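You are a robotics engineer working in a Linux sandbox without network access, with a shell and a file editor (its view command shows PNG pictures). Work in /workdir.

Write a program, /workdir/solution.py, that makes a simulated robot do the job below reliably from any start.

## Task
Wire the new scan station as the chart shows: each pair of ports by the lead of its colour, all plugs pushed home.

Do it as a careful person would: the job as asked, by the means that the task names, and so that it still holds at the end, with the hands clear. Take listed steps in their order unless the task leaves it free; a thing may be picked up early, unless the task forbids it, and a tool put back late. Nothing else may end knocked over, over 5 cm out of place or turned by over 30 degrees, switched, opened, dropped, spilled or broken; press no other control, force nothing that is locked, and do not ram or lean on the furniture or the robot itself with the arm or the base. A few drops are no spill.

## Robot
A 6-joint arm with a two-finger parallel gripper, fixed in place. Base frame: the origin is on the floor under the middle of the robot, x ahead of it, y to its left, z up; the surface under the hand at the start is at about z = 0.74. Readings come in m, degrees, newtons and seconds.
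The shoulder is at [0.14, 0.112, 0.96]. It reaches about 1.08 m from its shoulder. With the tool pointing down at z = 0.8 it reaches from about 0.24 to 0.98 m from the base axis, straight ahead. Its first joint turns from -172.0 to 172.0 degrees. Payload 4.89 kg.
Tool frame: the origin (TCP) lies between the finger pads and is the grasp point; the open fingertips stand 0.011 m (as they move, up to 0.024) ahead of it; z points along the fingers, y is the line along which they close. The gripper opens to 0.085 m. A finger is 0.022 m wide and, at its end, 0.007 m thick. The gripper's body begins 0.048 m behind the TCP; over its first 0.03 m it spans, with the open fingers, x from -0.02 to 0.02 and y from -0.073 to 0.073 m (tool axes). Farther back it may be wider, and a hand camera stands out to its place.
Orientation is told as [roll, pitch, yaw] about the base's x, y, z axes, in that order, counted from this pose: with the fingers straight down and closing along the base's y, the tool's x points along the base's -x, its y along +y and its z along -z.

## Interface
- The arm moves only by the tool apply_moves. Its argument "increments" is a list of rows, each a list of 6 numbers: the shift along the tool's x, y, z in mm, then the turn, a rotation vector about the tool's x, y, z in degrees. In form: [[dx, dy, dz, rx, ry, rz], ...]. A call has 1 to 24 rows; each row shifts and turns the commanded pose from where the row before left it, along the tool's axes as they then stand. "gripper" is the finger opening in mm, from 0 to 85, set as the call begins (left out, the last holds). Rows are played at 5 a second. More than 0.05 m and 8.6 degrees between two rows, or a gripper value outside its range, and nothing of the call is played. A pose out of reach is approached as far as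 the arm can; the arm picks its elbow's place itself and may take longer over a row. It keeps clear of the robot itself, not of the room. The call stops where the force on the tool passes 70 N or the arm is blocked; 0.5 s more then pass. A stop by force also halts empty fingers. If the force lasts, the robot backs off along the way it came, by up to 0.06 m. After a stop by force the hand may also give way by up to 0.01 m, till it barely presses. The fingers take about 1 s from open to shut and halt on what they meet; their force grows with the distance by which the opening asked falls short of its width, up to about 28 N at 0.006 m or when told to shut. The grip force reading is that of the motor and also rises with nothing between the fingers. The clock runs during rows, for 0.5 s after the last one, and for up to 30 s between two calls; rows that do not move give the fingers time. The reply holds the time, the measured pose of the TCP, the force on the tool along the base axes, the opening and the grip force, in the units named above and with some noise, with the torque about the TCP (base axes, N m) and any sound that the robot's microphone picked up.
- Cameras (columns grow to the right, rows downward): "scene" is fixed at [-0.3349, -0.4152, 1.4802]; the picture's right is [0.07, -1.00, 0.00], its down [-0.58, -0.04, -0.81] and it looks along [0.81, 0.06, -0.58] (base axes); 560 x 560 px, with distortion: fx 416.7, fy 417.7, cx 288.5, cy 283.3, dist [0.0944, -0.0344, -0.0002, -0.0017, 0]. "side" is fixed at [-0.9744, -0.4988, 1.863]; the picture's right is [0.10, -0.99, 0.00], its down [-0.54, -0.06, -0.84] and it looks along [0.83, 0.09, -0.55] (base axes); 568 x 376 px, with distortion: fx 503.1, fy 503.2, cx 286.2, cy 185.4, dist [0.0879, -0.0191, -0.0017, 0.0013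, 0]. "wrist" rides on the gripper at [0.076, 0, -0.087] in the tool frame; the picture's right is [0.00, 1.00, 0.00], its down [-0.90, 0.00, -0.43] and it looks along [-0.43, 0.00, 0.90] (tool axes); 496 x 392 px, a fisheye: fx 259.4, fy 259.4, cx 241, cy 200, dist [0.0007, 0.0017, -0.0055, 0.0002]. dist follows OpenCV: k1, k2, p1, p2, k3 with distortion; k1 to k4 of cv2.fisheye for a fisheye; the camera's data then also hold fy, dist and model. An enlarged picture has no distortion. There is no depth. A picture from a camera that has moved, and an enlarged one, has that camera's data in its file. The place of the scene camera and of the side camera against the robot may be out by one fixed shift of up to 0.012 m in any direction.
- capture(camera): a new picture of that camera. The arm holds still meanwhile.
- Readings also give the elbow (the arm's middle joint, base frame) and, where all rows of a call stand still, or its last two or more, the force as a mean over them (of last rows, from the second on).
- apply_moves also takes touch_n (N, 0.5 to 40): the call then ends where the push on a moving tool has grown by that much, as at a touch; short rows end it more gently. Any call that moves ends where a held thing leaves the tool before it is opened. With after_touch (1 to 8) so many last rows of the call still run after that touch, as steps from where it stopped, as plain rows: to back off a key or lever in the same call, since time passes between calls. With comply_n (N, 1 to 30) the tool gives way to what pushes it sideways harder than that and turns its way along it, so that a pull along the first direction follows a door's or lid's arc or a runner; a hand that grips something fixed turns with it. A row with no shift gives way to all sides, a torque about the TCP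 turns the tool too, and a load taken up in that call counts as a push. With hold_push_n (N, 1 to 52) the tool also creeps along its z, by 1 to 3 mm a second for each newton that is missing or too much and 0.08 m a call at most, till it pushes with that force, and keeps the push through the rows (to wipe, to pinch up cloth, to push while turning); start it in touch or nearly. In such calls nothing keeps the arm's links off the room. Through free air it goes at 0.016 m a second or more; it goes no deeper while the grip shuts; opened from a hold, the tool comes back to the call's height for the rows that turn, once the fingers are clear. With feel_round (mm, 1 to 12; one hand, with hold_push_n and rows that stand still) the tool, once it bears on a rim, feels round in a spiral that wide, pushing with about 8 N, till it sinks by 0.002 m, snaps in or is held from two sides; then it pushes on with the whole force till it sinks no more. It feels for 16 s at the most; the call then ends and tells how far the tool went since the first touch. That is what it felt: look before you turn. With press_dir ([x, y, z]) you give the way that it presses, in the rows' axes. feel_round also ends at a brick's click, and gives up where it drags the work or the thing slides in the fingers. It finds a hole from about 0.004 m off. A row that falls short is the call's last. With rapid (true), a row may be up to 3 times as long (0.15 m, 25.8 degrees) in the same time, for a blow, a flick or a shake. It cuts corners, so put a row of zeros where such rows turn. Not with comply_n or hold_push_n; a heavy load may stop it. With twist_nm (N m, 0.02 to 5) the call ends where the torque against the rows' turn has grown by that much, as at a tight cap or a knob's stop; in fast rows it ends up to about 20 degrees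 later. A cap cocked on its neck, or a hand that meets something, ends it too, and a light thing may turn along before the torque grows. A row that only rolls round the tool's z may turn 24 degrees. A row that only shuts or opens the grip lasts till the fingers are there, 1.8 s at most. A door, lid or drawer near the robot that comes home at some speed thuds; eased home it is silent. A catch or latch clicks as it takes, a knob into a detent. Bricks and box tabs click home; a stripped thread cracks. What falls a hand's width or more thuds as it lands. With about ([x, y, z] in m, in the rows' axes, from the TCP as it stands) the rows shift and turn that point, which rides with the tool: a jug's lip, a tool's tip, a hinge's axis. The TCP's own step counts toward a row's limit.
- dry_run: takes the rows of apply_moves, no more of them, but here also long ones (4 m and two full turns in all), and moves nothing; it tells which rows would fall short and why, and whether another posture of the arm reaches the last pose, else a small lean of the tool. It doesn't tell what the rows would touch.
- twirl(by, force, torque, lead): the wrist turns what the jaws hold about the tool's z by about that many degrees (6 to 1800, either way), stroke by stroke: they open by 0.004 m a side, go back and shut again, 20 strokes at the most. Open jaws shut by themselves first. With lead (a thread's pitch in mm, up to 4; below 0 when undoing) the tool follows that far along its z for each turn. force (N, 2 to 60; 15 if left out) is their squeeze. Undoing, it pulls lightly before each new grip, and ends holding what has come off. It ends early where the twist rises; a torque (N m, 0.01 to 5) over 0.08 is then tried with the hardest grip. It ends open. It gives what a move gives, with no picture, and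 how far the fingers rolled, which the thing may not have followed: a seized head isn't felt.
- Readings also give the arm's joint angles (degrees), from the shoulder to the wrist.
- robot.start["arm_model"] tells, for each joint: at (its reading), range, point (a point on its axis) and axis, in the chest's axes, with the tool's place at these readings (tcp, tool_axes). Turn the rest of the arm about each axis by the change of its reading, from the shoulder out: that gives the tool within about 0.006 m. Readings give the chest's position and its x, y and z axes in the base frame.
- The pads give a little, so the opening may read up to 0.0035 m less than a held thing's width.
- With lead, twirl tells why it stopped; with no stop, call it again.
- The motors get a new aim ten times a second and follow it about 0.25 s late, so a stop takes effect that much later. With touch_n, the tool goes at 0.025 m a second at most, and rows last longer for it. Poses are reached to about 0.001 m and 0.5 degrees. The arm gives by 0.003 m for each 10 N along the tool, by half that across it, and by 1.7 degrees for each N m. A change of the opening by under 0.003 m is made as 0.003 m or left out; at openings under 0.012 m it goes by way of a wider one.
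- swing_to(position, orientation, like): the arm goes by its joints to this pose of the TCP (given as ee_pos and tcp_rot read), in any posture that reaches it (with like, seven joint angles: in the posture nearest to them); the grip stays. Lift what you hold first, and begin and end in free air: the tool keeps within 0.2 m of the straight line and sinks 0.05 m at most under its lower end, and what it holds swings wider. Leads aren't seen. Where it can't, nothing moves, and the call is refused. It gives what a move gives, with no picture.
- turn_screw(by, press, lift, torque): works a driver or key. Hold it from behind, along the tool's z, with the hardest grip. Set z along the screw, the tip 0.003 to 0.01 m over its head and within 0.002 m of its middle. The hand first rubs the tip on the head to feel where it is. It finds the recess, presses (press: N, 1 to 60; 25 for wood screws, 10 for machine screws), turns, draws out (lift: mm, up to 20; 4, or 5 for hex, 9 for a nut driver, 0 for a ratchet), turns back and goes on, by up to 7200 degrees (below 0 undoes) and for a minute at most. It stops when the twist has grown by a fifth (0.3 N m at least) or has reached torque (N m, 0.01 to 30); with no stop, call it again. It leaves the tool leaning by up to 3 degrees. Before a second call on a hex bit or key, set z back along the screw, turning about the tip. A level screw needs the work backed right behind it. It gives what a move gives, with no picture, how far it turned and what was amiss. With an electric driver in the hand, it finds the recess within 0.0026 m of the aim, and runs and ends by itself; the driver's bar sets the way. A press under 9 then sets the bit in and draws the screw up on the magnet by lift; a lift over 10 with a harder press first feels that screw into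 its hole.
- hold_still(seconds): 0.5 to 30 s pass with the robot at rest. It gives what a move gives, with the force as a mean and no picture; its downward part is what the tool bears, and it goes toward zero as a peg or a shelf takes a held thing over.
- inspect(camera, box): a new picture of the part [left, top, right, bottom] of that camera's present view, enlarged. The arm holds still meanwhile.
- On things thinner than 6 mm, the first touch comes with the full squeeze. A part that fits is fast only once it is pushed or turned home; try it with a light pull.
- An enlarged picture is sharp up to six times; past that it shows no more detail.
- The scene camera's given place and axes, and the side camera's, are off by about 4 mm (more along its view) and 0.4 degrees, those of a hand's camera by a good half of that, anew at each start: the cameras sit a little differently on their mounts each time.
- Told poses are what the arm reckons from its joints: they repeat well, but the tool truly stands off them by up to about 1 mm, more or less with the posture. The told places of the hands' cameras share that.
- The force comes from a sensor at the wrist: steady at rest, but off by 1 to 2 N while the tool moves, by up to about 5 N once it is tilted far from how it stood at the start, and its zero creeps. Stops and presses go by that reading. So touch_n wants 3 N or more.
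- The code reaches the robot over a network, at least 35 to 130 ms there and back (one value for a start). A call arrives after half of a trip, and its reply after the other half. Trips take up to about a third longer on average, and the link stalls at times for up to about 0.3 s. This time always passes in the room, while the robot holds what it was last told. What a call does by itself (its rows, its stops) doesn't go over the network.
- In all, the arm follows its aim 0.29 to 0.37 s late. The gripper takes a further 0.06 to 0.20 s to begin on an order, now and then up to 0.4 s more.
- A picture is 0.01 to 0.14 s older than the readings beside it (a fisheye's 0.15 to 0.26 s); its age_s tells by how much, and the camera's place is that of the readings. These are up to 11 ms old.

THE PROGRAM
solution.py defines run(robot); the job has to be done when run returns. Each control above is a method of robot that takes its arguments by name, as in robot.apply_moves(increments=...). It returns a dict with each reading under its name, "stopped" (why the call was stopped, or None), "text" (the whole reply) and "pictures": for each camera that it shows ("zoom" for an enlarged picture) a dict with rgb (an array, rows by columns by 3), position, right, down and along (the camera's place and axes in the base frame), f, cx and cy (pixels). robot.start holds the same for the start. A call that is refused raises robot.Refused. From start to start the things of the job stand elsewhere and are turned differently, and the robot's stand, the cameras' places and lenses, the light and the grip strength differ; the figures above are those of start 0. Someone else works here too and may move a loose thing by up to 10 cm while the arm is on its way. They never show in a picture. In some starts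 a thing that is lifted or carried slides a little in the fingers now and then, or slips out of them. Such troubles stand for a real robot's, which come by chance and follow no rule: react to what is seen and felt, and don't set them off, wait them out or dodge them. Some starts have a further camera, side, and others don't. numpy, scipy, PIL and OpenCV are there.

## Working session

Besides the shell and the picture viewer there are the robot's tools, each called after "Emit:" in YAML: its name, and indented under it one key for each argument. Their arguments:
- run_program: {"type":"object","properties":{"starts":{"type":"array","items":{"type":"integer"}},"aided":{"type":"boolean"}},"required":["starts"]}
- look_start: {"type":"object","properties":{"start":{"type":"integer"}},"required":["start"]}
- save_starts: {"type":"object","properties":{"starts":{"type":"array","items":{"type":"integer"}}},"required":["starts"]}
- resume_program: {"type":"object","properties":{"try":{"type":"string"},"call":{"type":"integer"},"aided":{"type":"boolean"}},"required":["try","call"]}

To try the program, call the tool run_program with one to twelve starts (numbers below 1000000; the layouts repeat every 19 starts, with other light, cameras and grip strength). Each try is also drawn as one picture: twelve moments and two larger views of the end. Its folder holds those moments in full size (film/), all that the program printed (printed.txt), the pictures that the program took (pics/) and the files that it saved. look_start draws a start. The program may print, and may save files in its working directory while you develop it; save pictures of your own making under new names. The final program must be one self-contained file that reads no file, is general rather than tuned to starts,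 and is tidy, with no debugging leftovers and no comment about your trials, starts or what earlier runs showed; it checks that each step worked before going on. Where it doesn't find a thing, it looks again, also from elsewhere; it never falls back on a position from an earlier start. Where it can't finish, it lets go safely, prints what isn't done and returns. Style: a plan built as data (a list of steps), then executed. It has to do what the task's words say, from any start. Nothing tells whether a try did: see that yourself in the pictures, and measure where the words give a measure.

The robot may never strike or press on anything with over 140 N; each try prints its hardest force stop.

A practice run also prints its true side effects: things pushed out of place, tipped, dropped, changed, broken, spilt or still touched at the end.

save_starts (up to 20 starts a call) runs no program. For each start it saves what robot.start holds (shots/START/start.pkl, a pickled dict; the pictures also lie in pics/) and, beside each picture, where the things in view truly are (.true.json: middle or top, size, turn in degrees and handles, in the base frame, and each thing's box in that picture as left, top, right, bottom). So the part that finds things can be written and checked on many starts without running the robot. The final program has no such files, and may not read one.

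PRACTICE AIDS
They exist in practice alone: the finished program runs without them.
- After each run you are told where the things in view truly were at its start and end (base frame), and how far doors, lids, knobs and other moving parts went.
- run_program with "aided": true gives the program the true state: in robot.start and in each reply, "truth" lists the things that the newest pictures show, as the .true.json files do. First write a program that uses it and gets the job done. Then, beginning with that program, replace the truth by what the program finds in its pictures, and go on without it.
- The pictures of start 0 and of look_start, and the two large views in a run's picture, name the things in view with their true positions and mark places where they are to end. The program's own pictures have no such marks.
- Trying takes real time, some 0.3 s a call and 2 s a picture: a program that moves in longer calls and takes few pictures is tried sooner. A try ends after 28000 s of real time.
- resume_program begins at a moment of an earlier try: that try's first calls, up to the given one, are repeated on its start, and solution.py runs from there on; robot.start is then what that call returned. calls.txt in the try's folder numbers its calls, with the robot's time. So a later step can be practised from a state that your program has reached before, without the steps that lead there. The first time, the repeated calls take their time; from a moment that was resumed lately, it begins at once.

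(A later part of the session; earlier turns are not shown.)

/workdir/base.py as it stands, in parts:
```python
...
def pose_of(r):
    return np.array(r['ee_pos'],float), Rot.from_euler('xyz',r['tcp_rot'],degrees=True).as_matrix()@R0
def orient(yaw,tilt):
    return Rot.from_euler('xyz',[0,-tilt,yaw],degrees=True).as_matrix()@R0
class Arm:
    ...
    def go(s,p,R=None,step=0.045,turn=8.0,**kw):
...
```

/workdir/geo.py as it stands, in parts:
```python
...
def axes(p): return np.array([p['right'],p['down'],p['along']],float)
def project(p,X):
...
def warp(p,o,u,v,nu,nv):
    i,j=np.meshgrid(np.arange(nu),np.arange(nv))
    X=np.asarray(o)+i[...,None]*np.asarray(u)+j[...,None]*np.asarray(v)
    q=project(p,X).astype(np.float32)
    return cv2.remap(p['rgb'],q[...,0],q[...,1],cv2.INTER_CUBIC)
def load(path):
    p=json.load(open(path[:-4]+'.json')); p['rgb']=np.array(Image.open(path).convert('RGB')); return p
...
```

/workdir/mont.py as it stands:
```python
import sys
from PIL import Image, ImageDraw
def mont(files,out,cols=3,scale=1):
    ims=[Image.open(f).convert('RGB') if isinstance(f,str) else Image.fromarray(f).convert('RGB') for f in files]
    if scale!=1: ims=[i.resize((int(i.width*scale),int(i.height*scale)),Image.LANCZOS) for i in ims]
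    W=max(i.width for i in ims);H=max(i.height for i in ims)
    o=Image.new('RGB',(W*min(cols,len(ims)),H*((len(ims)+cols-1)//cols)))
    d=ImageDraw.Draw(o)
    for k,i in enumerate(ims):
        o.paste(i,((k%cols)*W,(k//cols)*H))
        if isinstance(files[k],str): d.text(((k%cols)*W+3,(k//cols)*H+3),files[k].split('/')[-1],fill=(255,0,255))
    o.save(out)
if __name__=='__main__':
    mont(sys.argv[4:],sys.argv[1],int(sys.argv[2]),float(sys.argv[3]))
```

View /workdir/tmp/a.png

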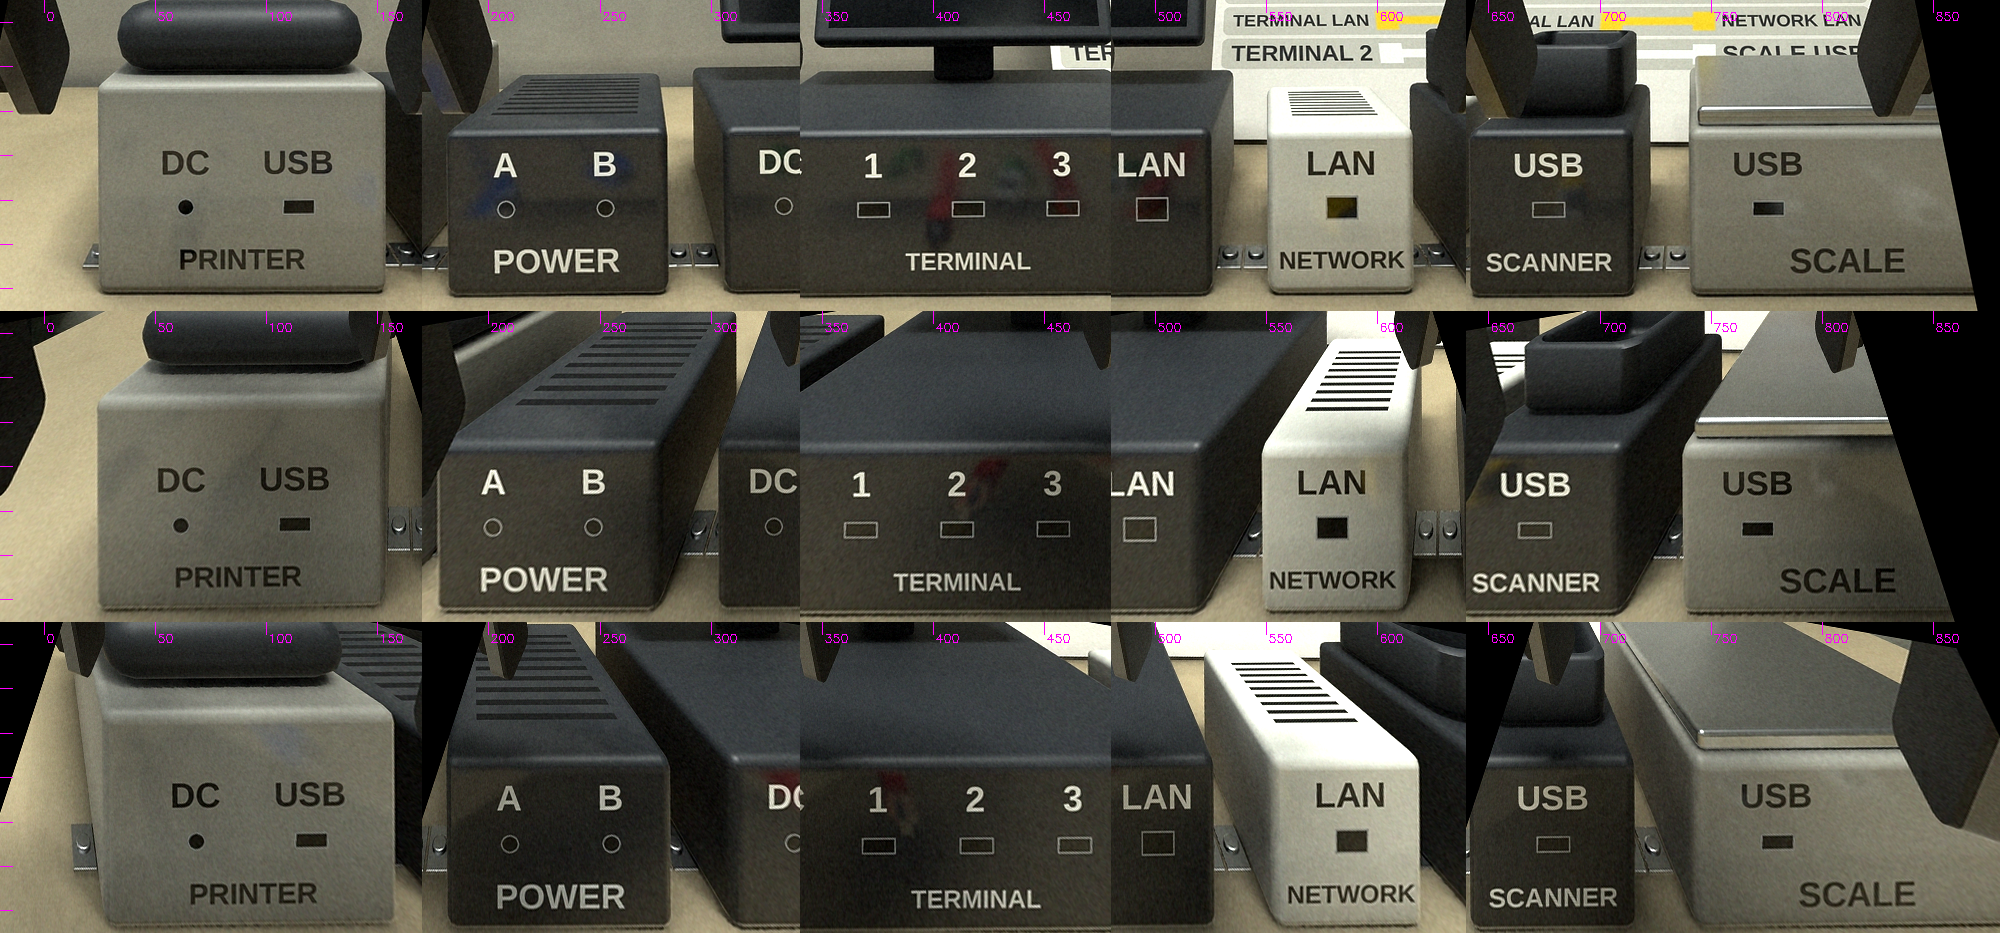

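```bash
cd /workdir; cat > t2.py <<'EOF'
from geo import *
import glob,sys
from scipy.optimize import least_squares
from scipy.spatial.transform import Rotation as Rot
o=np.array([0.922,-0.099,0.74]); yaw=-45.0
f=np.array([np.cos(np.radians(yaw)),np.sin(np.radians(yaw)),0]); rt=np.array([f[1],-f[0],0]); up=np.array([0,0,1.])
o=o+f*0.007
fs=sorted(glob.glob('runs/003_start0/pics/*zoom.png'))[-15:]+sorted(glob.glob('runs/002_start0/pics/*zoom.png'))[:8]
P=[('dc',0,65),('usb',0,115),('dc',1,207),('dc',1,251),('dc',1,331),('usb',1,373),('usb',1,415),('usb',1,457),('lan',1,499),('lan',0,584),('usb',1,675),('usb',0,775)]
HOLE=dict(dc=(6.5,6.5),usb=(13.2,5.7),lan=(13,9.3))
res=0.2
def templ(kind,dark):
    n=4; w,h=HOLE[kind]; W,H=int((w+4)/res/2),int((h+4)/res/2)
    x=(np.arange((2*W+1)*n)-((2*W+1)*n-1)/2)*res/n; y=(np.arange((2*H+1)*n)-((2*H+1)*n-1)/2)*res/n
    x,y=np.meshgrid(x,y)
    d=np.hypot(x,y)-w/2 if kind=='dc' else np.maximum(abs(x)-w/2,abs(y)-h/2)
    t=np.where(d<0,0,np.where(d<0.7,1,0.1 if dark else 1)).astype(np.float32)
    return cv2.GaussianBlur(cv2.resize(t,(2*W+1,2*H+1),interpolation=cv2.INTER_AREA),(0,0),1)
obs=[];pics=[load(x) for x in fs];pat={}
for i,p in enumerate(pics):
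    for j,(k,dark,s) in enumerate(P):
        c=o+rt*s/1000+up*0.038; uv=project(p,c)
        if not(25<uv[0]<470 and 25<uv[1]<470): continue
        N=80
        w=warp(p,c-rt*N*res/1000+up*N*res/1000,rt*res/1000,-up*res/1000,2*N+1,2*N+1); g=cv2.cvtColor(w,cv2.COLOR_RGB2GRAY).astype(np.float32)
        t=templ(k,dark); m=cv2.matchTemplate(g,t,cv2.TM_CCOEFF_NORMED); _,v,_,(x,y)=cv2.minMaxLoc(m)
        if v<0.6 or not(0<x<m.shape[1]-1 and 0<y<m.shape[0]-1): print('miss',i,j,v); continue
        sx=x+0.5*(m[y,x-1]-m[y,x+1])/(m[y,x-1]-2*v+m[y,x+1])+t.shape[1]//2-N; sy=y+0.5*(m[y-1,x]-m[y+1,x])/(m[y-1,x]-2*v+m[y+1,x])+t.shape[0]//2-N
        X=c+rt*sx*res/1000-up*sy*res/1000
        obs.append((i,j,project(p,X),v))
print(len(obs),np.round([o_[3] for o_ in obs],2))
def corr(p,x):
    A=axes(p); q=dict(p); q['position']=np.array(p['position'])+A.T@x[:3]/1000
    A2=Rot.from_rotvec(np.radians(x[3:6])).as_matrix().T@A; q['right'],q['down'],q['along']=A2; return q
def fun(x):
    r=[]
    C=[corr(p,x[:6]+np.r_[x[42+3*i:45+3*i],0,0,0]) for i,p in enumerate(pics)]
    for i,j,uv,v in obs:
        s,d,h=x[6+3*j:9+3*j]/1000; r.extend((project(C[i],o+rt*s+f*d+up*h)-uv)/0.3)
    return np.r_[r,x[:3]/3,x[3:6]/0.4,x[42:]/0.2]
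x0=np.r_[np.zeros(6),np.ravel([[s,0,38] for _,_,s in P]),np.zeros(3*len(pics))]
r=least_squares(fun,x0,loss='soft_l1'); x=r.x
print(np.round(x[:6],2)); Q=x[6:42].reshape(-1,3); print(np.round(Q,2)); print(np.round(x[42:].reshape(-1,3),2).tolist()); print(np.std(r.fun[:2*len(obs)])*.3)
a=np.polyfit(Q[:,0],Q[:,1],1); print(a,np.round(Q[:,1]-np.polyval(a,Q[:,0]),2), np.round(Q[:,0]-Q[6,0],2))
ims=[]
for j in (0,1,2,5,8,9):
    i=max([ob for ob in obs if ob[1]==j and ob[0]>15],key=lambda ob:ob[3])[0]
    c=o+rt*Q[j,0]/1000+f*Q[j,1]/1000+up*Q[j,2]/1000; p=corr(pics[i],x[:6]+np.r_[x[42+3*i:45+3*i],0,0,0])
    w=warp(p,c-rt*0.01+up*0.01,rt*0.0001,-up*0.0001,201,201); g=w.mean(2)
    for prof in (g[97:104].mean(0),g[:,97:104].mean(1)):
        dd=np.gradient(cv2.GaussianBlur(prof[None],(0,0),1)[0]); print(j,[(k-100)/10 for k in (np.argmin(dd[:100]),np.argmax(dd[:100]),100+np.argmax(dd[100:]),100+np.argmin(dd[100:]))],end=' | ')
    print()
pickle.dump((x,Q,o),open('tmp/ba0.pkl','wb'))
EOF
python3 t2.py
```

```text
miss 1 0 0.4905518889427185
miss 1 1 0.6864755153656006
miss 2 0 0.4509018659591675
miss 2 1 0.47566595673561096
miss 2 2 0.24617625772953033
miss 4 2 0.28377264738082886
miss 4 3 0.3180020749568939
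miss 4 4 0.3389151990413666
miss 5 2 0.31464558839797974
miss 5 3 0.3275928795337677
miss 5 4 0.34934237599372864
miss 5 5 0.2540547847747803
miss 7 4 0.32434219121932983
miss 7 5 0.40753838419914246
miss 7 6 0.4254666268825531
miss 7 7 0.4625617563724518
miss 7 8 0.26171594858169556
miss 8 4 0.3268290162086487
miss 8 5 0.4872511625289917
miss 8 6 0.4579811096191406
miss 8 7 0.3483251929283142
miss 8 8 0.3166504502296448
miss 10 6 0.2475990504026413
miss 10 7 0.25677090883255005
miss 10 8 0.2493579089641571
miss 10 9 0.43232789635658264
miss 11 8 0.3278111517429352
miss 11 9 0.34395870566368103
miss 11 10 0.24511700868606567
miss 13 10 0.391028493642807
miss 13 11 0.44060900807380676
miss 14 10 0.46484896540641785
miss 14 11 0.4750673174858093
miss 15 3 0.38428807258605957
miss 15 4 0.3659202456474304
miss 15 5 0.23604702949523926
miss 15 6 0.19456715881824493
miss 15 7 0.1685415655374527
miss 15 8 0.2771157920360565
31 [0.97 0.96 0.88 0.88 0.89 0.81 0.89 0.8  0.83 0.83 0.82 0.8  0.82 0.93
 0.76 0.94 0.96 0.91 0.76 0.76 0.75 0.67 0.69 0.7  0.7  0.64 0.63 0.91
 0.91 0.69 0.94]
[ 0.58  3.83 -1.46  0.15  0.39  0.45]
[[ 62.42 -16.68  45.25]
 [111.3  -13.35  43.3 ]
 [205.76  -8.59  40.56]
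 [250.17  -8.64  40.6 ]
 [328.9  -11.86  42.43]
 [370.72 -12.13  42.62]
 [412.29 -11.96  42.46]
 [454.29  -9.6   41.17]
 [496.79 -10.09  41.4 ]
 [580.93 -11.59  42.11]
 [675.23 -10.71  41.56]
 [772.17 -11.63  41.81]]
[[-0.24, -0.02, 0.03], [-0.0, 0.0, 0.0], [0.0, 0.0, -0.0], [-0.06, -0.27, -0.04], [0.0, 0.0, -0.0], [-0.0, 0.0, 0.0], [0.88, 0.4, -0.14], [-0.0, 0.0, -0.0], [-0.0, 0.0, -0.0], [0.0, -0.05, -0.01], [0.0, 0.0, -0.0], [-0.0, -0.0, -0.0], [0.26, -0.02, 0.01], [0.0, 0.0, -0.0], [-0.0, -0.0, -0.0], [-0.0, 0.0, 0.0], [0.24, 0.01, -0.04], [0.02, -0.06, -0.0], [-0.03, 0.07, 0.07], [-0.32, 0.0, 0.14], [0.07, 0.19, -0.02], [-0.04, 0.03, 0.0], [-0.19, -0.13, -0.01]]
0.21469918910606572
[ 3.30632846e-03 -1.27044345e+01] [-4.18 -1.01  3.43  3.24 -0.24 -0.65 -0.62  1.6   0.97 -0.81 -0.24 -1.48] [-349.87 -300.99 -206.53 -162.11  -83.39  -41.57    0.     42.     84.5
  168.64  262.94  359.89]
0 [np.float64(-3.1), np.float64(-3.7), np.float64(3.3), np.float64(3.7)] | 0 [np.float64(-3.1), np.float64(-3.8), np.float64(3.0), np.float64(3.8)] | 
1 [np.float64(-6.4), np.float64(-7.0), np.float64(6.6), np.float64(7.1)] | 1 [np.float64(-2.7), np.float64(-3.3), np.float64(2.8), np.float64(3.5)] | 
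2 [np.float64(-3.4), np.float64(-4.0), np.float64(3.4), np.float64(4.0)] | 2 [np.float64(-3.3), np.float64(-4.0), np.float64(3.2), np.float64(4.0)] | 
5 [np.float64(-6.2), np.float64(-6.8), np.float64(7.1), np.float64(7.7)] | 5 [np.float64(-2.9), np.float64(-3.4), np.float64(2.8), np.float64(3.5)] | 
8 [np.float64(-6.8), np.float64(-7.4), np.float64(6.3), np.float64(6.9)] | 8 [np.float64(-4.6), np.float64(-5.2), np.float64(4.6), np.float64(5.3)] | 
9 [np.float64(-6.8), np.float64(-6.3), np.float64(6.1), np.float64(5.5)] | 9 [np.float64(-4.5), np.float64(-3.9), np.float64(4.5), np.float64(3.9)] | 
```

```bash
cd /workdir; sed -i 's/^o=o+f\*0.007/o=o-f*0.006/' t2.py; python3 t2.py | sed 's/np.float64//g'
```

```text
70 [0.97 0.97 0.97 0.96 0.97 0.97 0.86 0.93 0.93 0.95 0.93 0.91 0.94 0.92
 0.93 0.96 0.95 0.92 0.93 0.96 0.94 0.95 0.89 0.93 0.93 0.93 0.94 0.88
 0.95 0.97 0.94 0.94 0.92 0.93 0.91 0.98 0.91 0.88 0.99 0.94 0.92 0.98
 0.69 0.95 0.96 0.93 0.97 0.95 0.97 0.83 0.83 0.79 0.78 0.8  0.8  0.97
 0.95 0.92 0.9  0.92 0.9  0.9  0.93 0.93 0.88 0.89 0.97 0.98 0.93 0.96]
[ 0.79 -0.1  -3.24  0.13  0.17  0.42]
[[ 6.2970e+01 -1.4000e-01  3.8990e+01]
 [ 1.1318e+02  0.0000e+00  3.8830e+01]
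 [ 2.0610e+02 -2.5000e-01  3.8920e+01]
 [ 2.5014e+02 -4.8000e-01  3.8930e+01]
 [ 3.2915e+02 -7.5000e-01  3.8960e+01]
 [ 3.7119e+02 -8.9000e-01  3.9020e+01]
 [ 4.1319e+02 -1.0400e+00  3.9020e+01]
 [ 4.5513e+02 -1.2400e+00  3.9130e+01]
 [ 4.9703e+02 -1.2800e+00  3.9130e+01]
 [ 5.8098e+02 -1.3900e+00  3.9170e+01]
 [ 6.7587e+02 -1.3900e+00  3.9150e+01]
 [ 7.7274e+02 -1.5200e+00  3.9070e+01]]
[[-0.84, -0.14, 0.01], [0.35, -0.1, -0.02], [0.28, -0.08, 0.01], [0.82, -0.1, 0.05], [-0.53, -0.2, 0.07], [-0.05, 0.46, -0.12], [0.68, 0.37, -0.48], [-0.29, 0.36, -0.03], [-0.03, 0.74, 0.41], [0.61, 0.01, -0.06], [0.02, -0.03, -0.02], [-0.13, -0.39, -0.02], [0.52, 0.1, 0.01], [-0.29, 0.05, -0.0], [-0.39, -0.09, 0.04], [-0.08, -0.09, -0.05], [-0.06, 0.25, 0.0], [0.04, -0.01, 0.01], [0.04, -0.02, 0.02], [-0.52, -0.15, 0.02], [0.22, 0.09, 0.01], [0.15, -0.02, 0.04], [-0.06, -0.09, -0.0]]
0.1909810180371736
[-0.0023469   0.05976012] [-0.05  0.21  0.17  0.04 -0.03 -0.08 -0.13 -0.23 -0.18 -0.09  0.14  0.23] [-350.22 -300.01 -207.09 -163.05  -84.04  -42.      0.     41.94   83.85
  167.8   262.69  359.55]
0 [(-3.4), (-4.0), (3.3), (3.8)] | 0 [(-3.2), (-3.9), (3.3), (4.0)] | 
1 [(-6.7), (-7.2), (6.7), (7.2)] | 1 [(-2.8), (-3.4), (2.8), (3.6)] | 
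2 [(-3.4), (-4.0), (3.4), (4.0)] | 2 [(-3.2), (-3.9), (3.3), (4.0)] | 
5 [(-6.7), (-7.3), (6.7), (7.3)] | 5 [(-2.9), (-3.5), (2.8), (3.5)] | 
8 [(-6.6), (-7.1), (6.5), (7.1)] | 8 [(-4.5), (-5.3), (4.6), (5.3)] | 
9 [(-6.5), (-5.9), (6.4), (5.9)] | 9 [(-4.5), (-4.0), (4.4), (3.9)] | 
```

```bash
cd /workdir; python3 -c "
import pickle,numpy as np
x,Q,o=pickle.load(open('tmp/ba0.pkl','rb'))
yaw=-45.0
f=np.array([np.cos(np.radians(yaw)),np.sin(np.radians(yaw)),0]); rt=np.array([f[1],-f[0],0])
print(o+rt*Q[6,0]/1000+f*-0.00092+[0,0,.039])
"
cat base.py > solution.py; cat >> solution.py <<'EOF'
S=[-350,-300,-207,-163,-84,-42,0,42,84,168,263,360]
def fw(y): return np.array([np.cos(np.radians(y)),np.sin(np.radians(y)),0])
def run(robot):
    a=Arm(robot)
    o=np.array([0.6249,-0.3863,0.779]); yaw=-44.87; f=fw(yaw); rt=np.array([f[1],-f[0],0]); up=np.array([0,0,1.])
    T=10
    for p,y,port,tip,w in [((0.591,-0.331,0.7465),-39,4,0.010,13),((0.453,-0.458,0.747),-69,8,0.013,16),((0.650,-0.173,0.7455),-72,5,0.009,18)]:
        body=np.array(p)-fw(y)*(tip-0.010)/2
        R=orient(y,T); g=body-fw(y)*0.002; g[2]=0.7432
        tcp=g-R[:,2]*0.024
        a.go(tcp+up*0.12,R,gripper=w+14)
        a.go(tcp+up*0.02,R)
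        robot.hold_still(seconds=0.5)
        robot.inspect(camera='wrist',box=[181,160,301,280])
        a.go(tcp,R,step=0.004,touch_n=6)
        r=robot.apply_moves(increments=[[0]*6]*3,gripper=0); print('grip',r['gripper_width'],r['grasp_force'],r['ft_force'])
        robot.inspect(camera='wrist',box=[191,180,291,280])
        off=R.T@(body+fw(y)*(0.014+tip)-tcp)
        a.go(tcp+up*0.06,R)
        R=orient(yaw,T); P=o+rt*S[port]/1000
        a.go(P-f*0.02-R@off,R,step=0.025)
        a.go(P-f*0.004-R@off,R,step=0.008)
        robot.hold_still(seconds=0.5)
        robot.inspect(camera='wrist',box=[191,180,291,280])
        r=robot.capture(camera='wrist')
        r=robot.hold_still(seconds=0.5); F0=np.array(r['ft_force'])
        for k in range(24):
            d=-0.003+k*0.001
            r=robot.apply_moves(increments=[[*(R.T@f*1.0),0,0,0],[0]*6,[0]*6]); mp,mR=pose_of(r); e=(mp+mR@off-P)*1000; F=np.array(r['ft_force'])-F0
            print(k,'tip',np.round([e@rt,e@f,e[2]],1),'F',np.round([F@rt,F@f,F[2]],1),r['stopped'],[l for l in r['text'].split('\n') if 'sound' in l or 'hear' in l or 'click' in l])
            if -F@f>32: break
        print(r['text'])
        robot.inspect(camera='wrist',box=[191,180,291,280])
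        a.p,a.R=pose_of(r)
        r=robot.apply_moves(increments=[[0]*6]*3,gripper=w+10)
        a.go(a.p+up*0.06-f*0.02)
        robot.capture(camera='wrist')
        a.go(a.p+up*0.1-f*0.02)
        robot.capture(camera='wrist')
EOF
```

```text
[ 0.62493878 -0.38627486  0.779     ]
```

Emit:
run_program:
  starts: [0]
  aided: true

```text
start 0: the program ran to its end; ended at 138 s after 121 calls; force stops 0; side effects: none; picture: runs/004_start0/film.png
truly, at the start (base frame, m): black lead middle [0.766, 0.007, 0.743]; black plug middle [0.89, -0.04, 0.746], turned -128.0 degrees; black plug middle [0.841, -0.103, 0.746], turned -128.0 degrees; blue lead middle [0.649, -0.04, 0.742]; blue plug middle [0.726, -0.149, 0.745], turned -162.0 degrees; blue plug middle [0.65, -0.173, 0.745], turned -162.0 degrees; red lead middle [0.467, -0.255, 0.745]; red plug middle [0.591, -0.331, 0.746], turned -129.0 degrees; red plug middle [0.514, -0.364, 0.746], turned -130.0 degrees; green lead middle [0.42, -0.225, 0.742]; green plug middle [0.551, -0.25, 0.745], turned -119.0 degrees; green plug middle [0.514, -0.321, 0.745], turned -118.0 degrees; yellow lead middle [0.374, -0.353, 0.743]; yellow plug middle [0.453, -0.458, 0.747], turned -159.0 degrees; yellow plug middle [0.382, -0.491, 0.747], turned -162.0 degrees; white lead middle [0.186, -0.532, 0.742]
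truly, at the end (base frame, m): black lead middle [0.766, 0.007, 0.743]; black plug middle [0.89, -0.04, 0.746], turned -128.0 degrees; black plug middle [0.841, -0.103, 0.746], turned -128.0 degrees; blue lead middle [0.58, -0.185, 0.746]; blue plug middle [0.73, -0.153, 0.745], turned -105.0 degrees; blue plug middle [0.639, -0.336, 0.746], turned -141.0 degrees; red lead middle [0.526, -0.242, 0.753]; red plug middle [0.675, -0.316, 0.78], turned -135.0 degrees; red plug middle [0.515, -0.367, 0.746], turned -137.0 degrees; green lead middle [0.42, -0.225, 0.742]; green plug middle [0.551, -0.25, 0.745], turned -119.0 degrees; green plug middle [0.514, -0.321, 0.745], turned -118.0 degrees; yellow lead middle [0.413, -0.352, 0.751]; yellow plug middle [0.554, -0.432, 0.78], turned -135.0 degrees; yellow plug middle [0.382, -0.491, 0.747], turned -162.0 degrees; white lead middle [0.186, -0.532, 0.742]
est axes: [[1.0, 0.0, 0.0006], [0.0, 1.0, -0.0007], [-0.0006, 0.0007, 1.0]]
go [ 0.5409 -0.4201  0.8591] err [ 5.1 -7.1 -2.3] [-1.34 -1.2  -0.02] None [0.5, -1.2, 0.7] []
go [ 0.5268 -0.406   0.9591] err [ 2.8 -4.4 -2.8] [-1.34 -1.2   0.08] None [0.7, -1.2, 0.3] []
go [ 0.6482 -0.1676  0.8868] err [ 4.6 -6.  -5.6] [-1.34 -1.05 -0.09] None [0.5, -0.7, 0.6] []
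go [ 0.6482 -0.1676  0.7868] err [ 6.5 -8.3 -5.6] [-1.22 -1.12 -0.07] None [0.6, -0.8, 0.8] []
go [ 0.6482 -0.1676  0.7668] err [ 6.5 -8.8 -1.8] [-1.22 -1.12  0.03] stopped in row 6: the force on the tool changed by as much as was asked; the commanded pose now lies on the row's line, as far along as the tool got [0.5, -1.0, 1.7] []
grip 0.018 27.4 [0.3, -1.1, 3.3]
go [ 0.6482 -0.1676  0.8268] err [ 4.9 -7.5 -2.2] [-1.12 -1.09  0.03] None [0.6, -0.4, 0.2] []
go [ 0.6197 -0.3218  0.8003] err [ 5.6 -7.8  1.3] [-1.27 -1.14 -0.05] None [0.3, -0.8, 0.4] []
go [ 0.631  -0.3331  0.8003] err [ 5.9 -7.8  1. ] [-1.27 -1.14 -0.05] None [0.1, -1.1, 0.3] []
0 tip [1.4 7.6 1.8] F [-0.2  0.1  0. ] None []
1 tip [1.9 8.3 1.6] F [-0.6  0.1  0.3] None []
2 tip [1.3 8.7 1.6] F [0.1 0.1 0.4] None []
3 tip [ 1.1 10.3  1.9] F [ 0.1 -1.7  0.1] None []
4 tip [ 1.2 10.4  1.8] F [ 0.6 -5.5  0.6] None []
5 tip [ 1.2 10.3  1.9] F [-0.9 -8.   1. ] None []
6 tip [ 1.2 10.3  1.8] F [ 0.8 -9.6  1.4] None []
7 tip [ 1.2 10.3  1.7] F [ -0.4 -11.9   2.1] None []
8 tip [ 1.2 10.3  1.6] F [ -0.2 -15.8   3.1] None []
9 tip [ 1.2 10.3  1.5] F [  0.4 -20.2   4. ] None []
10 tip [ 1.2 10.3  1.5] F [  0.3 -19.9   3.8] None []
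11 tip [ 1.2 10.4  1.4] F [  0.9 -24.5   4.6] None []
12 tip [ 1.2 10.3  1.2] F [  1.6 -28.6   5.5] None []
13 tip [ 1.2 10.3  1. ] F [ -0.2 -30.    4.1] None []
14 tip [ 1.1 10.3  0.9] F [  1.7 -31.9   4.3] None []
15 tip [ 1.1 10.3  0.8] F [  0.4 -34.2   4.7] None []
time: 133.1
ee_pos: [0.6406, -0.3439, 0.8012]
tcp_rot: [-0.2, -9.8, -45.2]
ft_force: [-24.3, 22.8, 5.1]
mean force: [-24.41, 22.95, 5.13]
wrist_torque: [0.5, 0.47, -0.2]
gripper_width: 0.018
grasp_force: 27.8
joint angles: [-41.8, 36.1, 0.0, 99.8, 145.7, 90.8, 3.4]
elbow: [0.251, -0.1621, 1.304]
joints allow a turn about the tool's z of: [170.0, -170.0]
chest position: [-0.0006, 0.0007, 0.9599]
chest axes: [[1.0, 0.0, 0.0007], [0.0, 1.0, -0.0006], [-0.0007, 0.0006, 1.0]]
go [ 0.6264 -0.3298  0.8612] err [ 6.2 -7.3 -0.1] [-1.2  -1.34  0.52] None [0.8, -1.2, 0.7] []
go [ 0.6123 -0.3157  0.9612] err [ 3.6 -5.1 -0.3] [-1.2  -1.34  0.52] None [0.5, -1.3, 0.5] []
```

```bash
cd /workdir; grep -v -E '^(joint|elbow|chest|mean|wrist_t|grasp_f|gripper_w)' runs/004_start0/printed.txt | head -85 | cut -c1-200;  python3 mont.py tmp/a.png 6 0.65 $(ls runs/004_start0/pics/*.png | sed -n '4,$p' | head -24)
```

```text
go [ 0.5862 -0.3271  0.8868] err [-0.3  0.2 -0.2] [0.25 0.31 0.  ] None [0.7, -1.2, 0.7] []
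go [ 0.5862 -0.3271  0.7868] err [ 0.3 -0.1  0.1] [ 0.05  0.22 -0.02] None [0.7, -1.0, 0.7] []
go [ 0.5862 -0.3271  0.7668] err [ 0.1  0.1 -0.1] [ 0.05  0.22 -0.02] None [0.4, -0.6, 1.0] []
grip 0.0132 28.1 [0.3, -0.7, 1.1]
go [ 0.5862 -0.3271  0.8268] err [ 0.1 -0.2  0.3] [ 0.05  0.22 -0.02] None [0.5, -1.1, 0.1] []
go [ 0.6486 -0.2914  0.7993] err [ 0.2  0.3 -0. ] [ 0.07  0.07 -0.03] None [0.2, -1.3, 0.6] []
go [ 0.6599 -0.3027  0.7993] err [ 0.2 -0.5  0.1] [ 0.21  0.07 -0.01] None [-0.1, -0.8, 0.3] []
0 tip [-0.  -2.6  0. ] F [-0.1  0.1 -0.1] None []
1 tip [ 0.4 -1.9  0.1] F [-0.7  0.6 -0.1] None []
2 tip [-0.4 -1.2  0. ] F [-0.1  0.4  0.2] None []
3 tip [-0.5 -0.2  0.4] F [-0.6 -0.8  1.7] None []
4 tip [-0.5 -0.1  0.4] F [-2.3 -2.1  2.8] None []
5 tip [-0.4  1.1  0.6] F [-2.1 -3.7  2.9] None []
6 tip [-0.3  2.   0.7] F [-1.8 -4.5  2.9] None []
7 tip [-0.4  2.6  0.8] F [-1.8 -5.2  2.8] None []
8 tip [-0.3  2.7  0.7] F [-1.8 -7.4  3.6] None []
9 tip [-0.7  3.9  0.8] F [-1.8 -7.8  3.4] None []
10 tip [-0.7  4.4  0.8] F [-1.2 -9.9  3.9] None []
11 tip [-0.6  4.8  0.5] F [ -1.3 -10.7   4.1] None []
12 tip [-0.6  5.4  0.5] F [ -0.7 -13.2   4.7] None []
13 tip [-0.6  5.7  0.8] F [ -0.6 -14.6   4.8] None []
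14 tip [-0.5  9.5  0.6] F [-1.7 -6.4  3. ] None ['heard: snap']
15 tip [-0.5  9.6  0.6] F [ -1.4 -11.7   4.2] None []
16 tip [-0.5  9.6  0.6] F [ -1.5 -11.8   4.3] None []
17 tip [-0.5  9.6  0.6] F [ -0.9 -16.3   5.4] None []
18 tip [-0.5  9.5  0.5] F [ -0.  -20.6   6.2] None []
19 tip [-0.5  9.5  0.5] F [ -0.3 -20.6   6.1] None []
20 tip [-0.5  9.6  0.4] F [  0.5 -25.    6.9] None []
21 tip [-0.6  9.7  0.4] F [ -1.1 -27.4   7.4] None []
22 tip [-0.7  9.9  0. ] F [ -0.8 -30.1   8.2] None []
23 tip [-0.6 10.   0. ] F [ -0.8 -30.8   8.4] None []
time: 45.6
ee_pos: [0.6706, -0.3125, 0.8001]
tcp_rot: [0.1, -8.6, -44.8]
ft_force: [-21.5, 21.6, 8.9]
go [ 0.6564 -0.2984  0.8601] err [ 5.9 -6.  -1.5] [-0.99 -1.13 -0.08] None [0.7, -0.8, 0.5] []
go [ 0.6423 -0.2843  0.9601] err [ 4.1 -4.5 -1.9] [-0.99 -1.13 -0.08] None [0.4, -1.0, 0.4] []
go [ 0.4503 -0.4508  0.8868] err [ 4.6 -5.7 -2. ] [-0.88 -1.07 -0.27] None [0.6, -0.7, 0.5] []
go [ 0.4503 -0.4508  0.7868] err [ 6.5 -7.2 -1.9] [-1.04 -0.92 -0.21] None [1.0, -0.9, 0.7] []
go [ 0.4503 -0.4508  0.7668] err [ 7.2 -7.8 -1.8] [-1.04 -0.92 -0.21] None [0.6, -1.1, 2.2] []
grip 0.016 27.8 [0.1, -1.0, 2.9]
go [ 0.4503 -0.4508  0.8268] err [ 6.  -6.2 -2.5] [-1.04 -0.92 -0.21] None [0.6, -0.7, 0.0] []
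go [ 0.528  -0.4083  0.7988] err [ 6.8 -6.8 -1.7] [-0.99 -0.85  0.05] None [0.1, -1.2, 0.6] []
go [ 0.5393 -0.4196  0.7988] err [ 6.7 -7.6 -0.7] [-1.06 -0.92 -0.05] None [0.2, -1.1, 0.2] []
0 tip [ 0.6  7.6 -0.1] F [-0.2 -0.4  0.1] None []
1 tip [ 0.6  7.6 -0.1] F [-0.1 -0.4  0. ] None []
2 tip [ 0.4  9.3 -0.1] F [-0.4 -0.4  0.2] None []
3 tip [-0.1 10.2 -0.5] F [-0.9 -1.8 -0.2] None []
4 tip [-0.  10.2 -0.5] F [-2.2 -3.2  0.3] None []
5 tip [-0.4 11.8  0.3] F [-3.2 -4.   2.2] None []
6 tip [-0.5 12.1  0.3] F [-3.8 -5.9  2.9] None []
7 tip [-0.7 13.4  0.5] F [-3.7 -6.2  3. ] None []
8 tip [-0.7 14.2  0.5] F [-3.7 -6.9  3.1] None []
9 tip [-0.8 16.1  0.5] F [-3.5 -5.5  2.8] None []
10 tip [-0.7 16.3  0.5] F [-3.6 -6.6  3.1] None []
11 tip [-0.7 16.8  0.5] F [-2.1 -7.9  3.5] None []
12 tip [-0.6 17.3  0.3] F [-3.1 -9.8  4.5] None []
13 tip [-0.6 17.4  0.3] F [ -3.3 -10.5   4.6] None []
14 tip [-0.6 17.5  0.3] F [ -2.9 -14.9   5.6] None []
15 tip [-0.6 17.6  0.3] F [ -2.7 -19.7   6.2] None []
16 tip [-0.6 17.5  0.3] F [ -2.7 -19.9   6.1] None []
17 tip [-0.5 17.6  0.1] F [ -2.2 -24.2   7. ] None []
18 tip [-0.6 17.6  0.2] F [ -4.  -26.3   7.3] None []
19 tip [-0.6 17.6  0. ] F [ -3.5 -31.    8.1] None []
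20 tip [-0.8 17.4  0.1] F [ -1.7 -33.2   8.3] None []
time: 92.3
ee_pos: [0.5551, -0.4342, 0.7991]
tcp_rot: [0.1, -9.8, -45.0]
ft_force: [-21.7, 23.4, 8.5]
go [ 0.5409 -0.4201  0.8591] err [ 5.1 -7.1 -2.3] [-1.34 -1.2  -0.02] None [0.5, -1.2, 0.7] []
go [ 0.5268 -0.406   0.9591] err [ 2.8 -4.4 -2.8] [-1.34 -1.2   0.08] None [0.7, -1.2, 0.3] []
go [ 0.6482 -0.1676  0.8868] err [ 4.6 -6.  -5.6] [-1.34 -1.05 -0.09] None [0.5, -0.7, 0.6] []
go [ 0.6482 -0.1676  0.7868] err [ 6.5 -8.3 -5.6] [-1.22 -1.12 -0.07] None [0.6, -0.8, 0.8] []
go [ 0.6482 -0.1676  0.7668] err [ 6.5 -8.8 -1.8] [-1.22 -1.12  0.03] stopped in row 6: the force on the tool changed by as much as was asked; the commanded pose now lies on the row's line, as far alo
grip 0.018 27.4 [0.3, -1.1, 3.3]
go [ 0.6482 -0.1676  0.8268] err [ 4.9 -7.5 -2.2] [-1.12 -1.09  0.03] None [0.6, -0.4, 0.2] []
go [ 0.6197 -0.3218  0.8003] err [ 5.6 -7.8  1.3] [-1.27 -1.14 -0.05] None [0.3, -0.8, 0.4] []
go [ 0.631  -0.3331  0.8003] err [ 5.9 -7.8  1. ] [-1.27 -1.14 -0.05] None [0.1, -1.1, 0.3] []
0 tip [1.4 7.6 1.8] F [-0.2  0.1  0. ] None []
1 tip [1.9 8.3 1.6] F [-0.6  0.1  0.3] None []
2 tip [1.3 8.7 1.6] F [0.1 0.1 0.4] None []
3 tip [ 1.1 10.3  1.9] F [ 0.1 -1.7  0.1] None []
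4 tip [ 1.2 10.4  1.8] F [ 0.6 -5.5  0.6] None []
5 tip [ 1.2 10.3  1.9] F [-0.9 -8.   1. ] None []
6 tip [ 1.2 10.3  1.8] F [ 0.8 -9.6  1.4] None []
```

View /workdir/tmp/a.png

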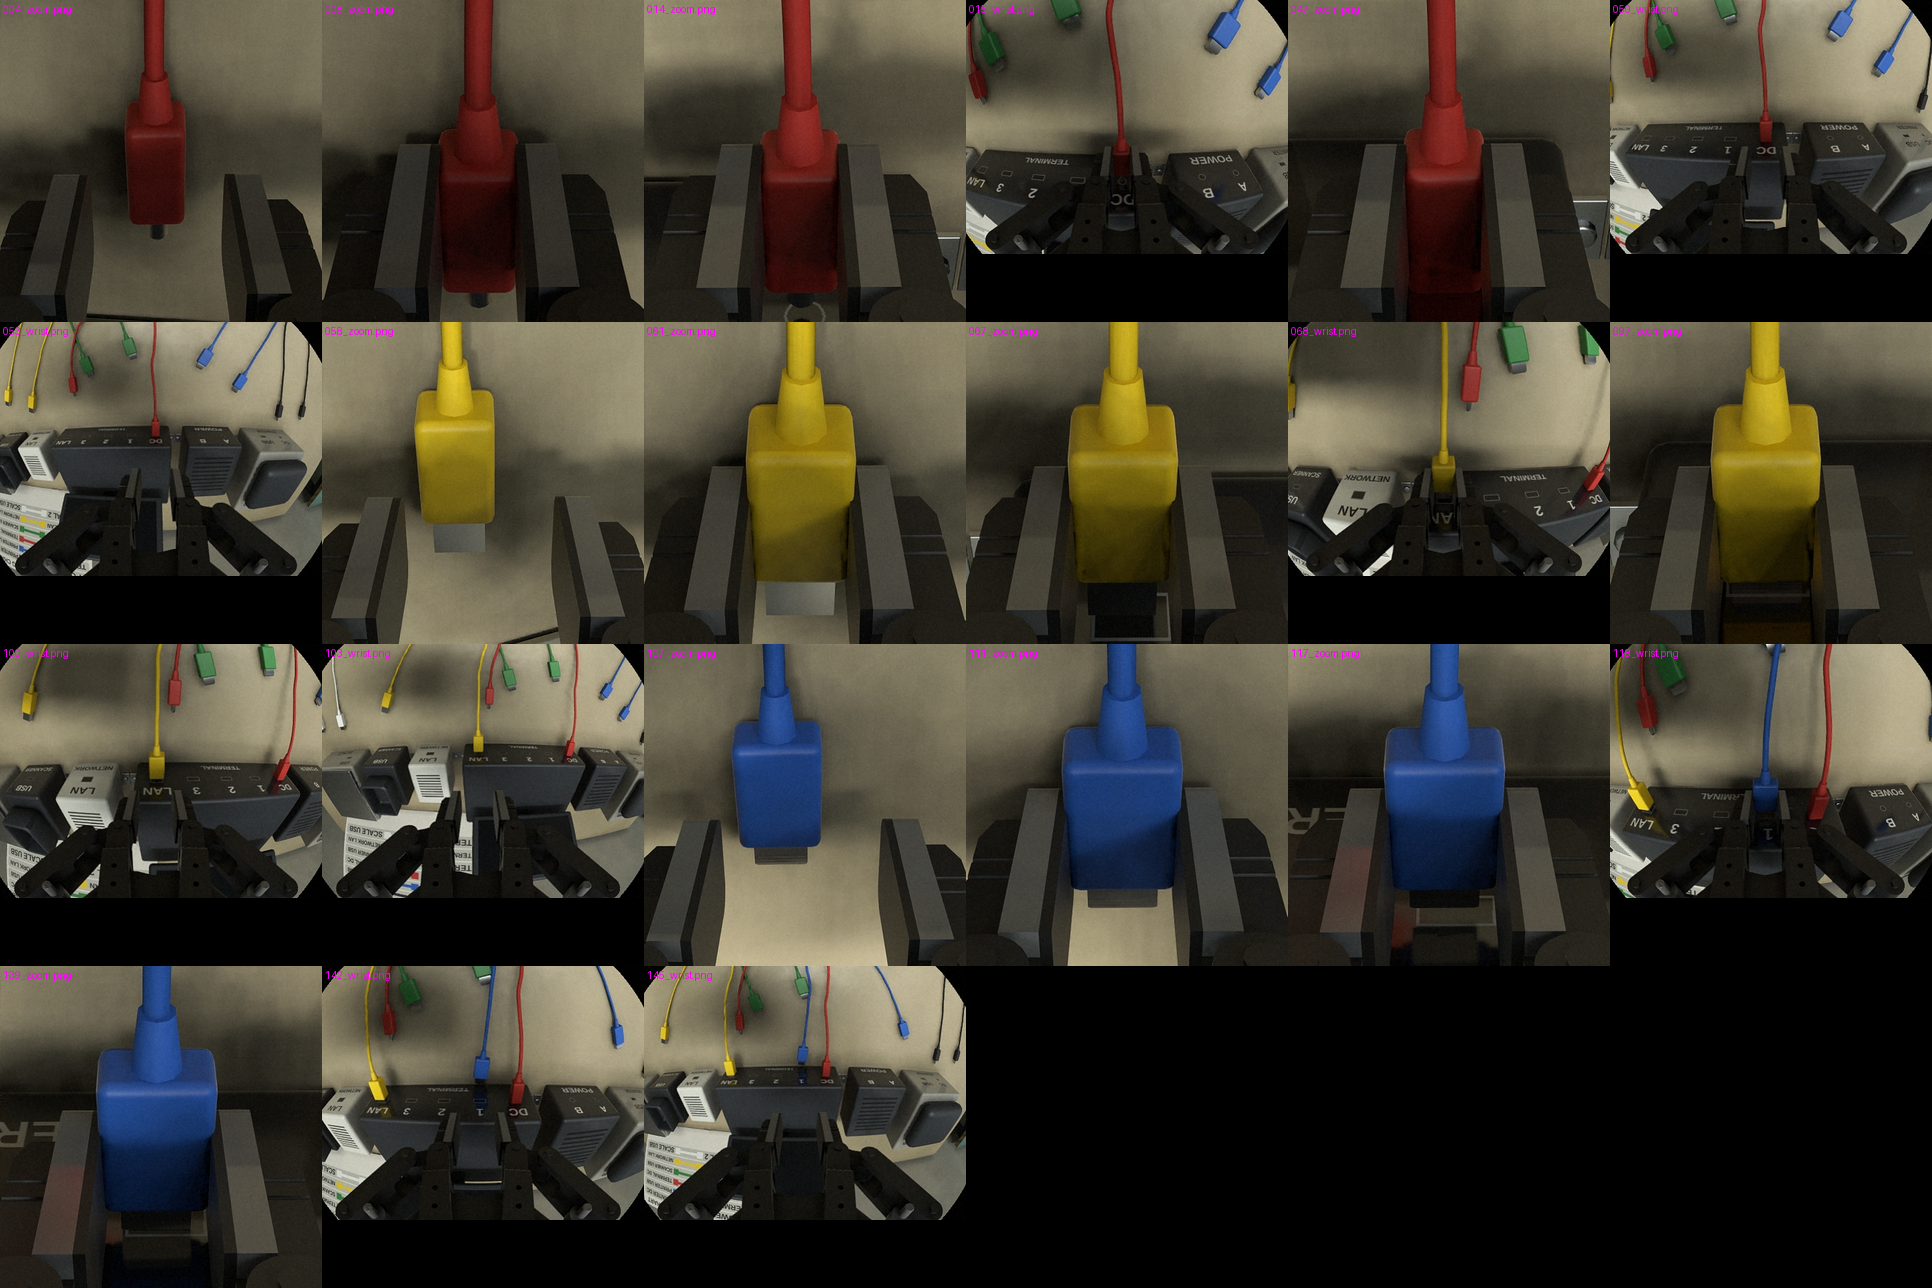

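```bash
cd /workdir; ls runs/004_start0/film; python3 -c "
from PIL import Image
im=Image.open('runs/004_start0/film.png'); print(im.size)
import glob
f=sorted(glob.glob('runs/004_start0/film/*'))
print(Image.open(f[-1]).size)
"; python3 mont.py tmp/a.png 2 1.3 $(ls runs/004_start0/film/* | tail -2)
```

```text
00_0s.png
01_12s.png
02_29s.png
03_39s.png
04_49s.png
05_60s.png
06_75s.png
07_86s.png
08_97s.png
09_110s.png
10_131s.png
11_138s.png
(1280, 1000)
(640, 400)
```

View /workdir/tmp/a.png

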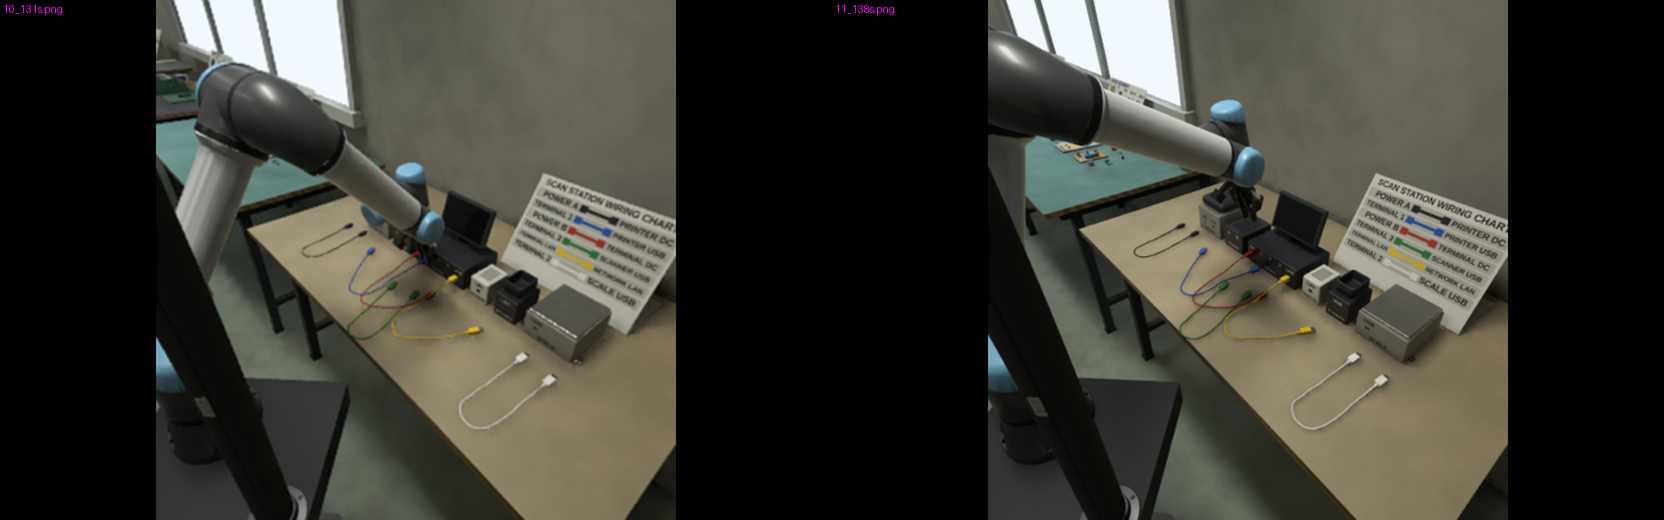

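```bash
cd /workdir; cat > t1.py <<'EOF'
from geo import *
o=np.array([0.6249,-0.3863,0.74]); yaw=-44.87
f=np.array([np.cos(np.radians(yaw)),np.sin(np.radians(yaw)),0]); rt=np.array([f[1],-f[0],0]); up=np.array([0,0,1.])
p=load('runs/002_start0/pics/002_wrist.png')
rows=[]
for h in (0.0,0.075,0.095):
    w=warp(p,o-rt*0.65+f*0.35+up*h,rt*0.0008,-f*0.0008,1750,480 if h else 900)
    w=np.clip(w*1.4,0,255).astype(np.uint8)
    for s in range(-600,750,50):
        x=int((s+650)/.8); cv2.line(w,(x,430),(x,445),(255,0,255)); cv2.putText(w,str(s),(x,460),0,0.4,(255,0,255))
    for d in range(-350,350,50):
        y=int((350-d)/.8); cv2.line(w,(0,y),(1750,y),(255,0,255),1) if d%100==0 else None; cv2.putText(w,str(d),(0,y),0,0.4,(255,0,255))
    rows.append(w)
Image.fromarray(np.vstack(rows)).save('tmp/a.png')
EOF
python3 t1.py
```

```text
(no output)
```

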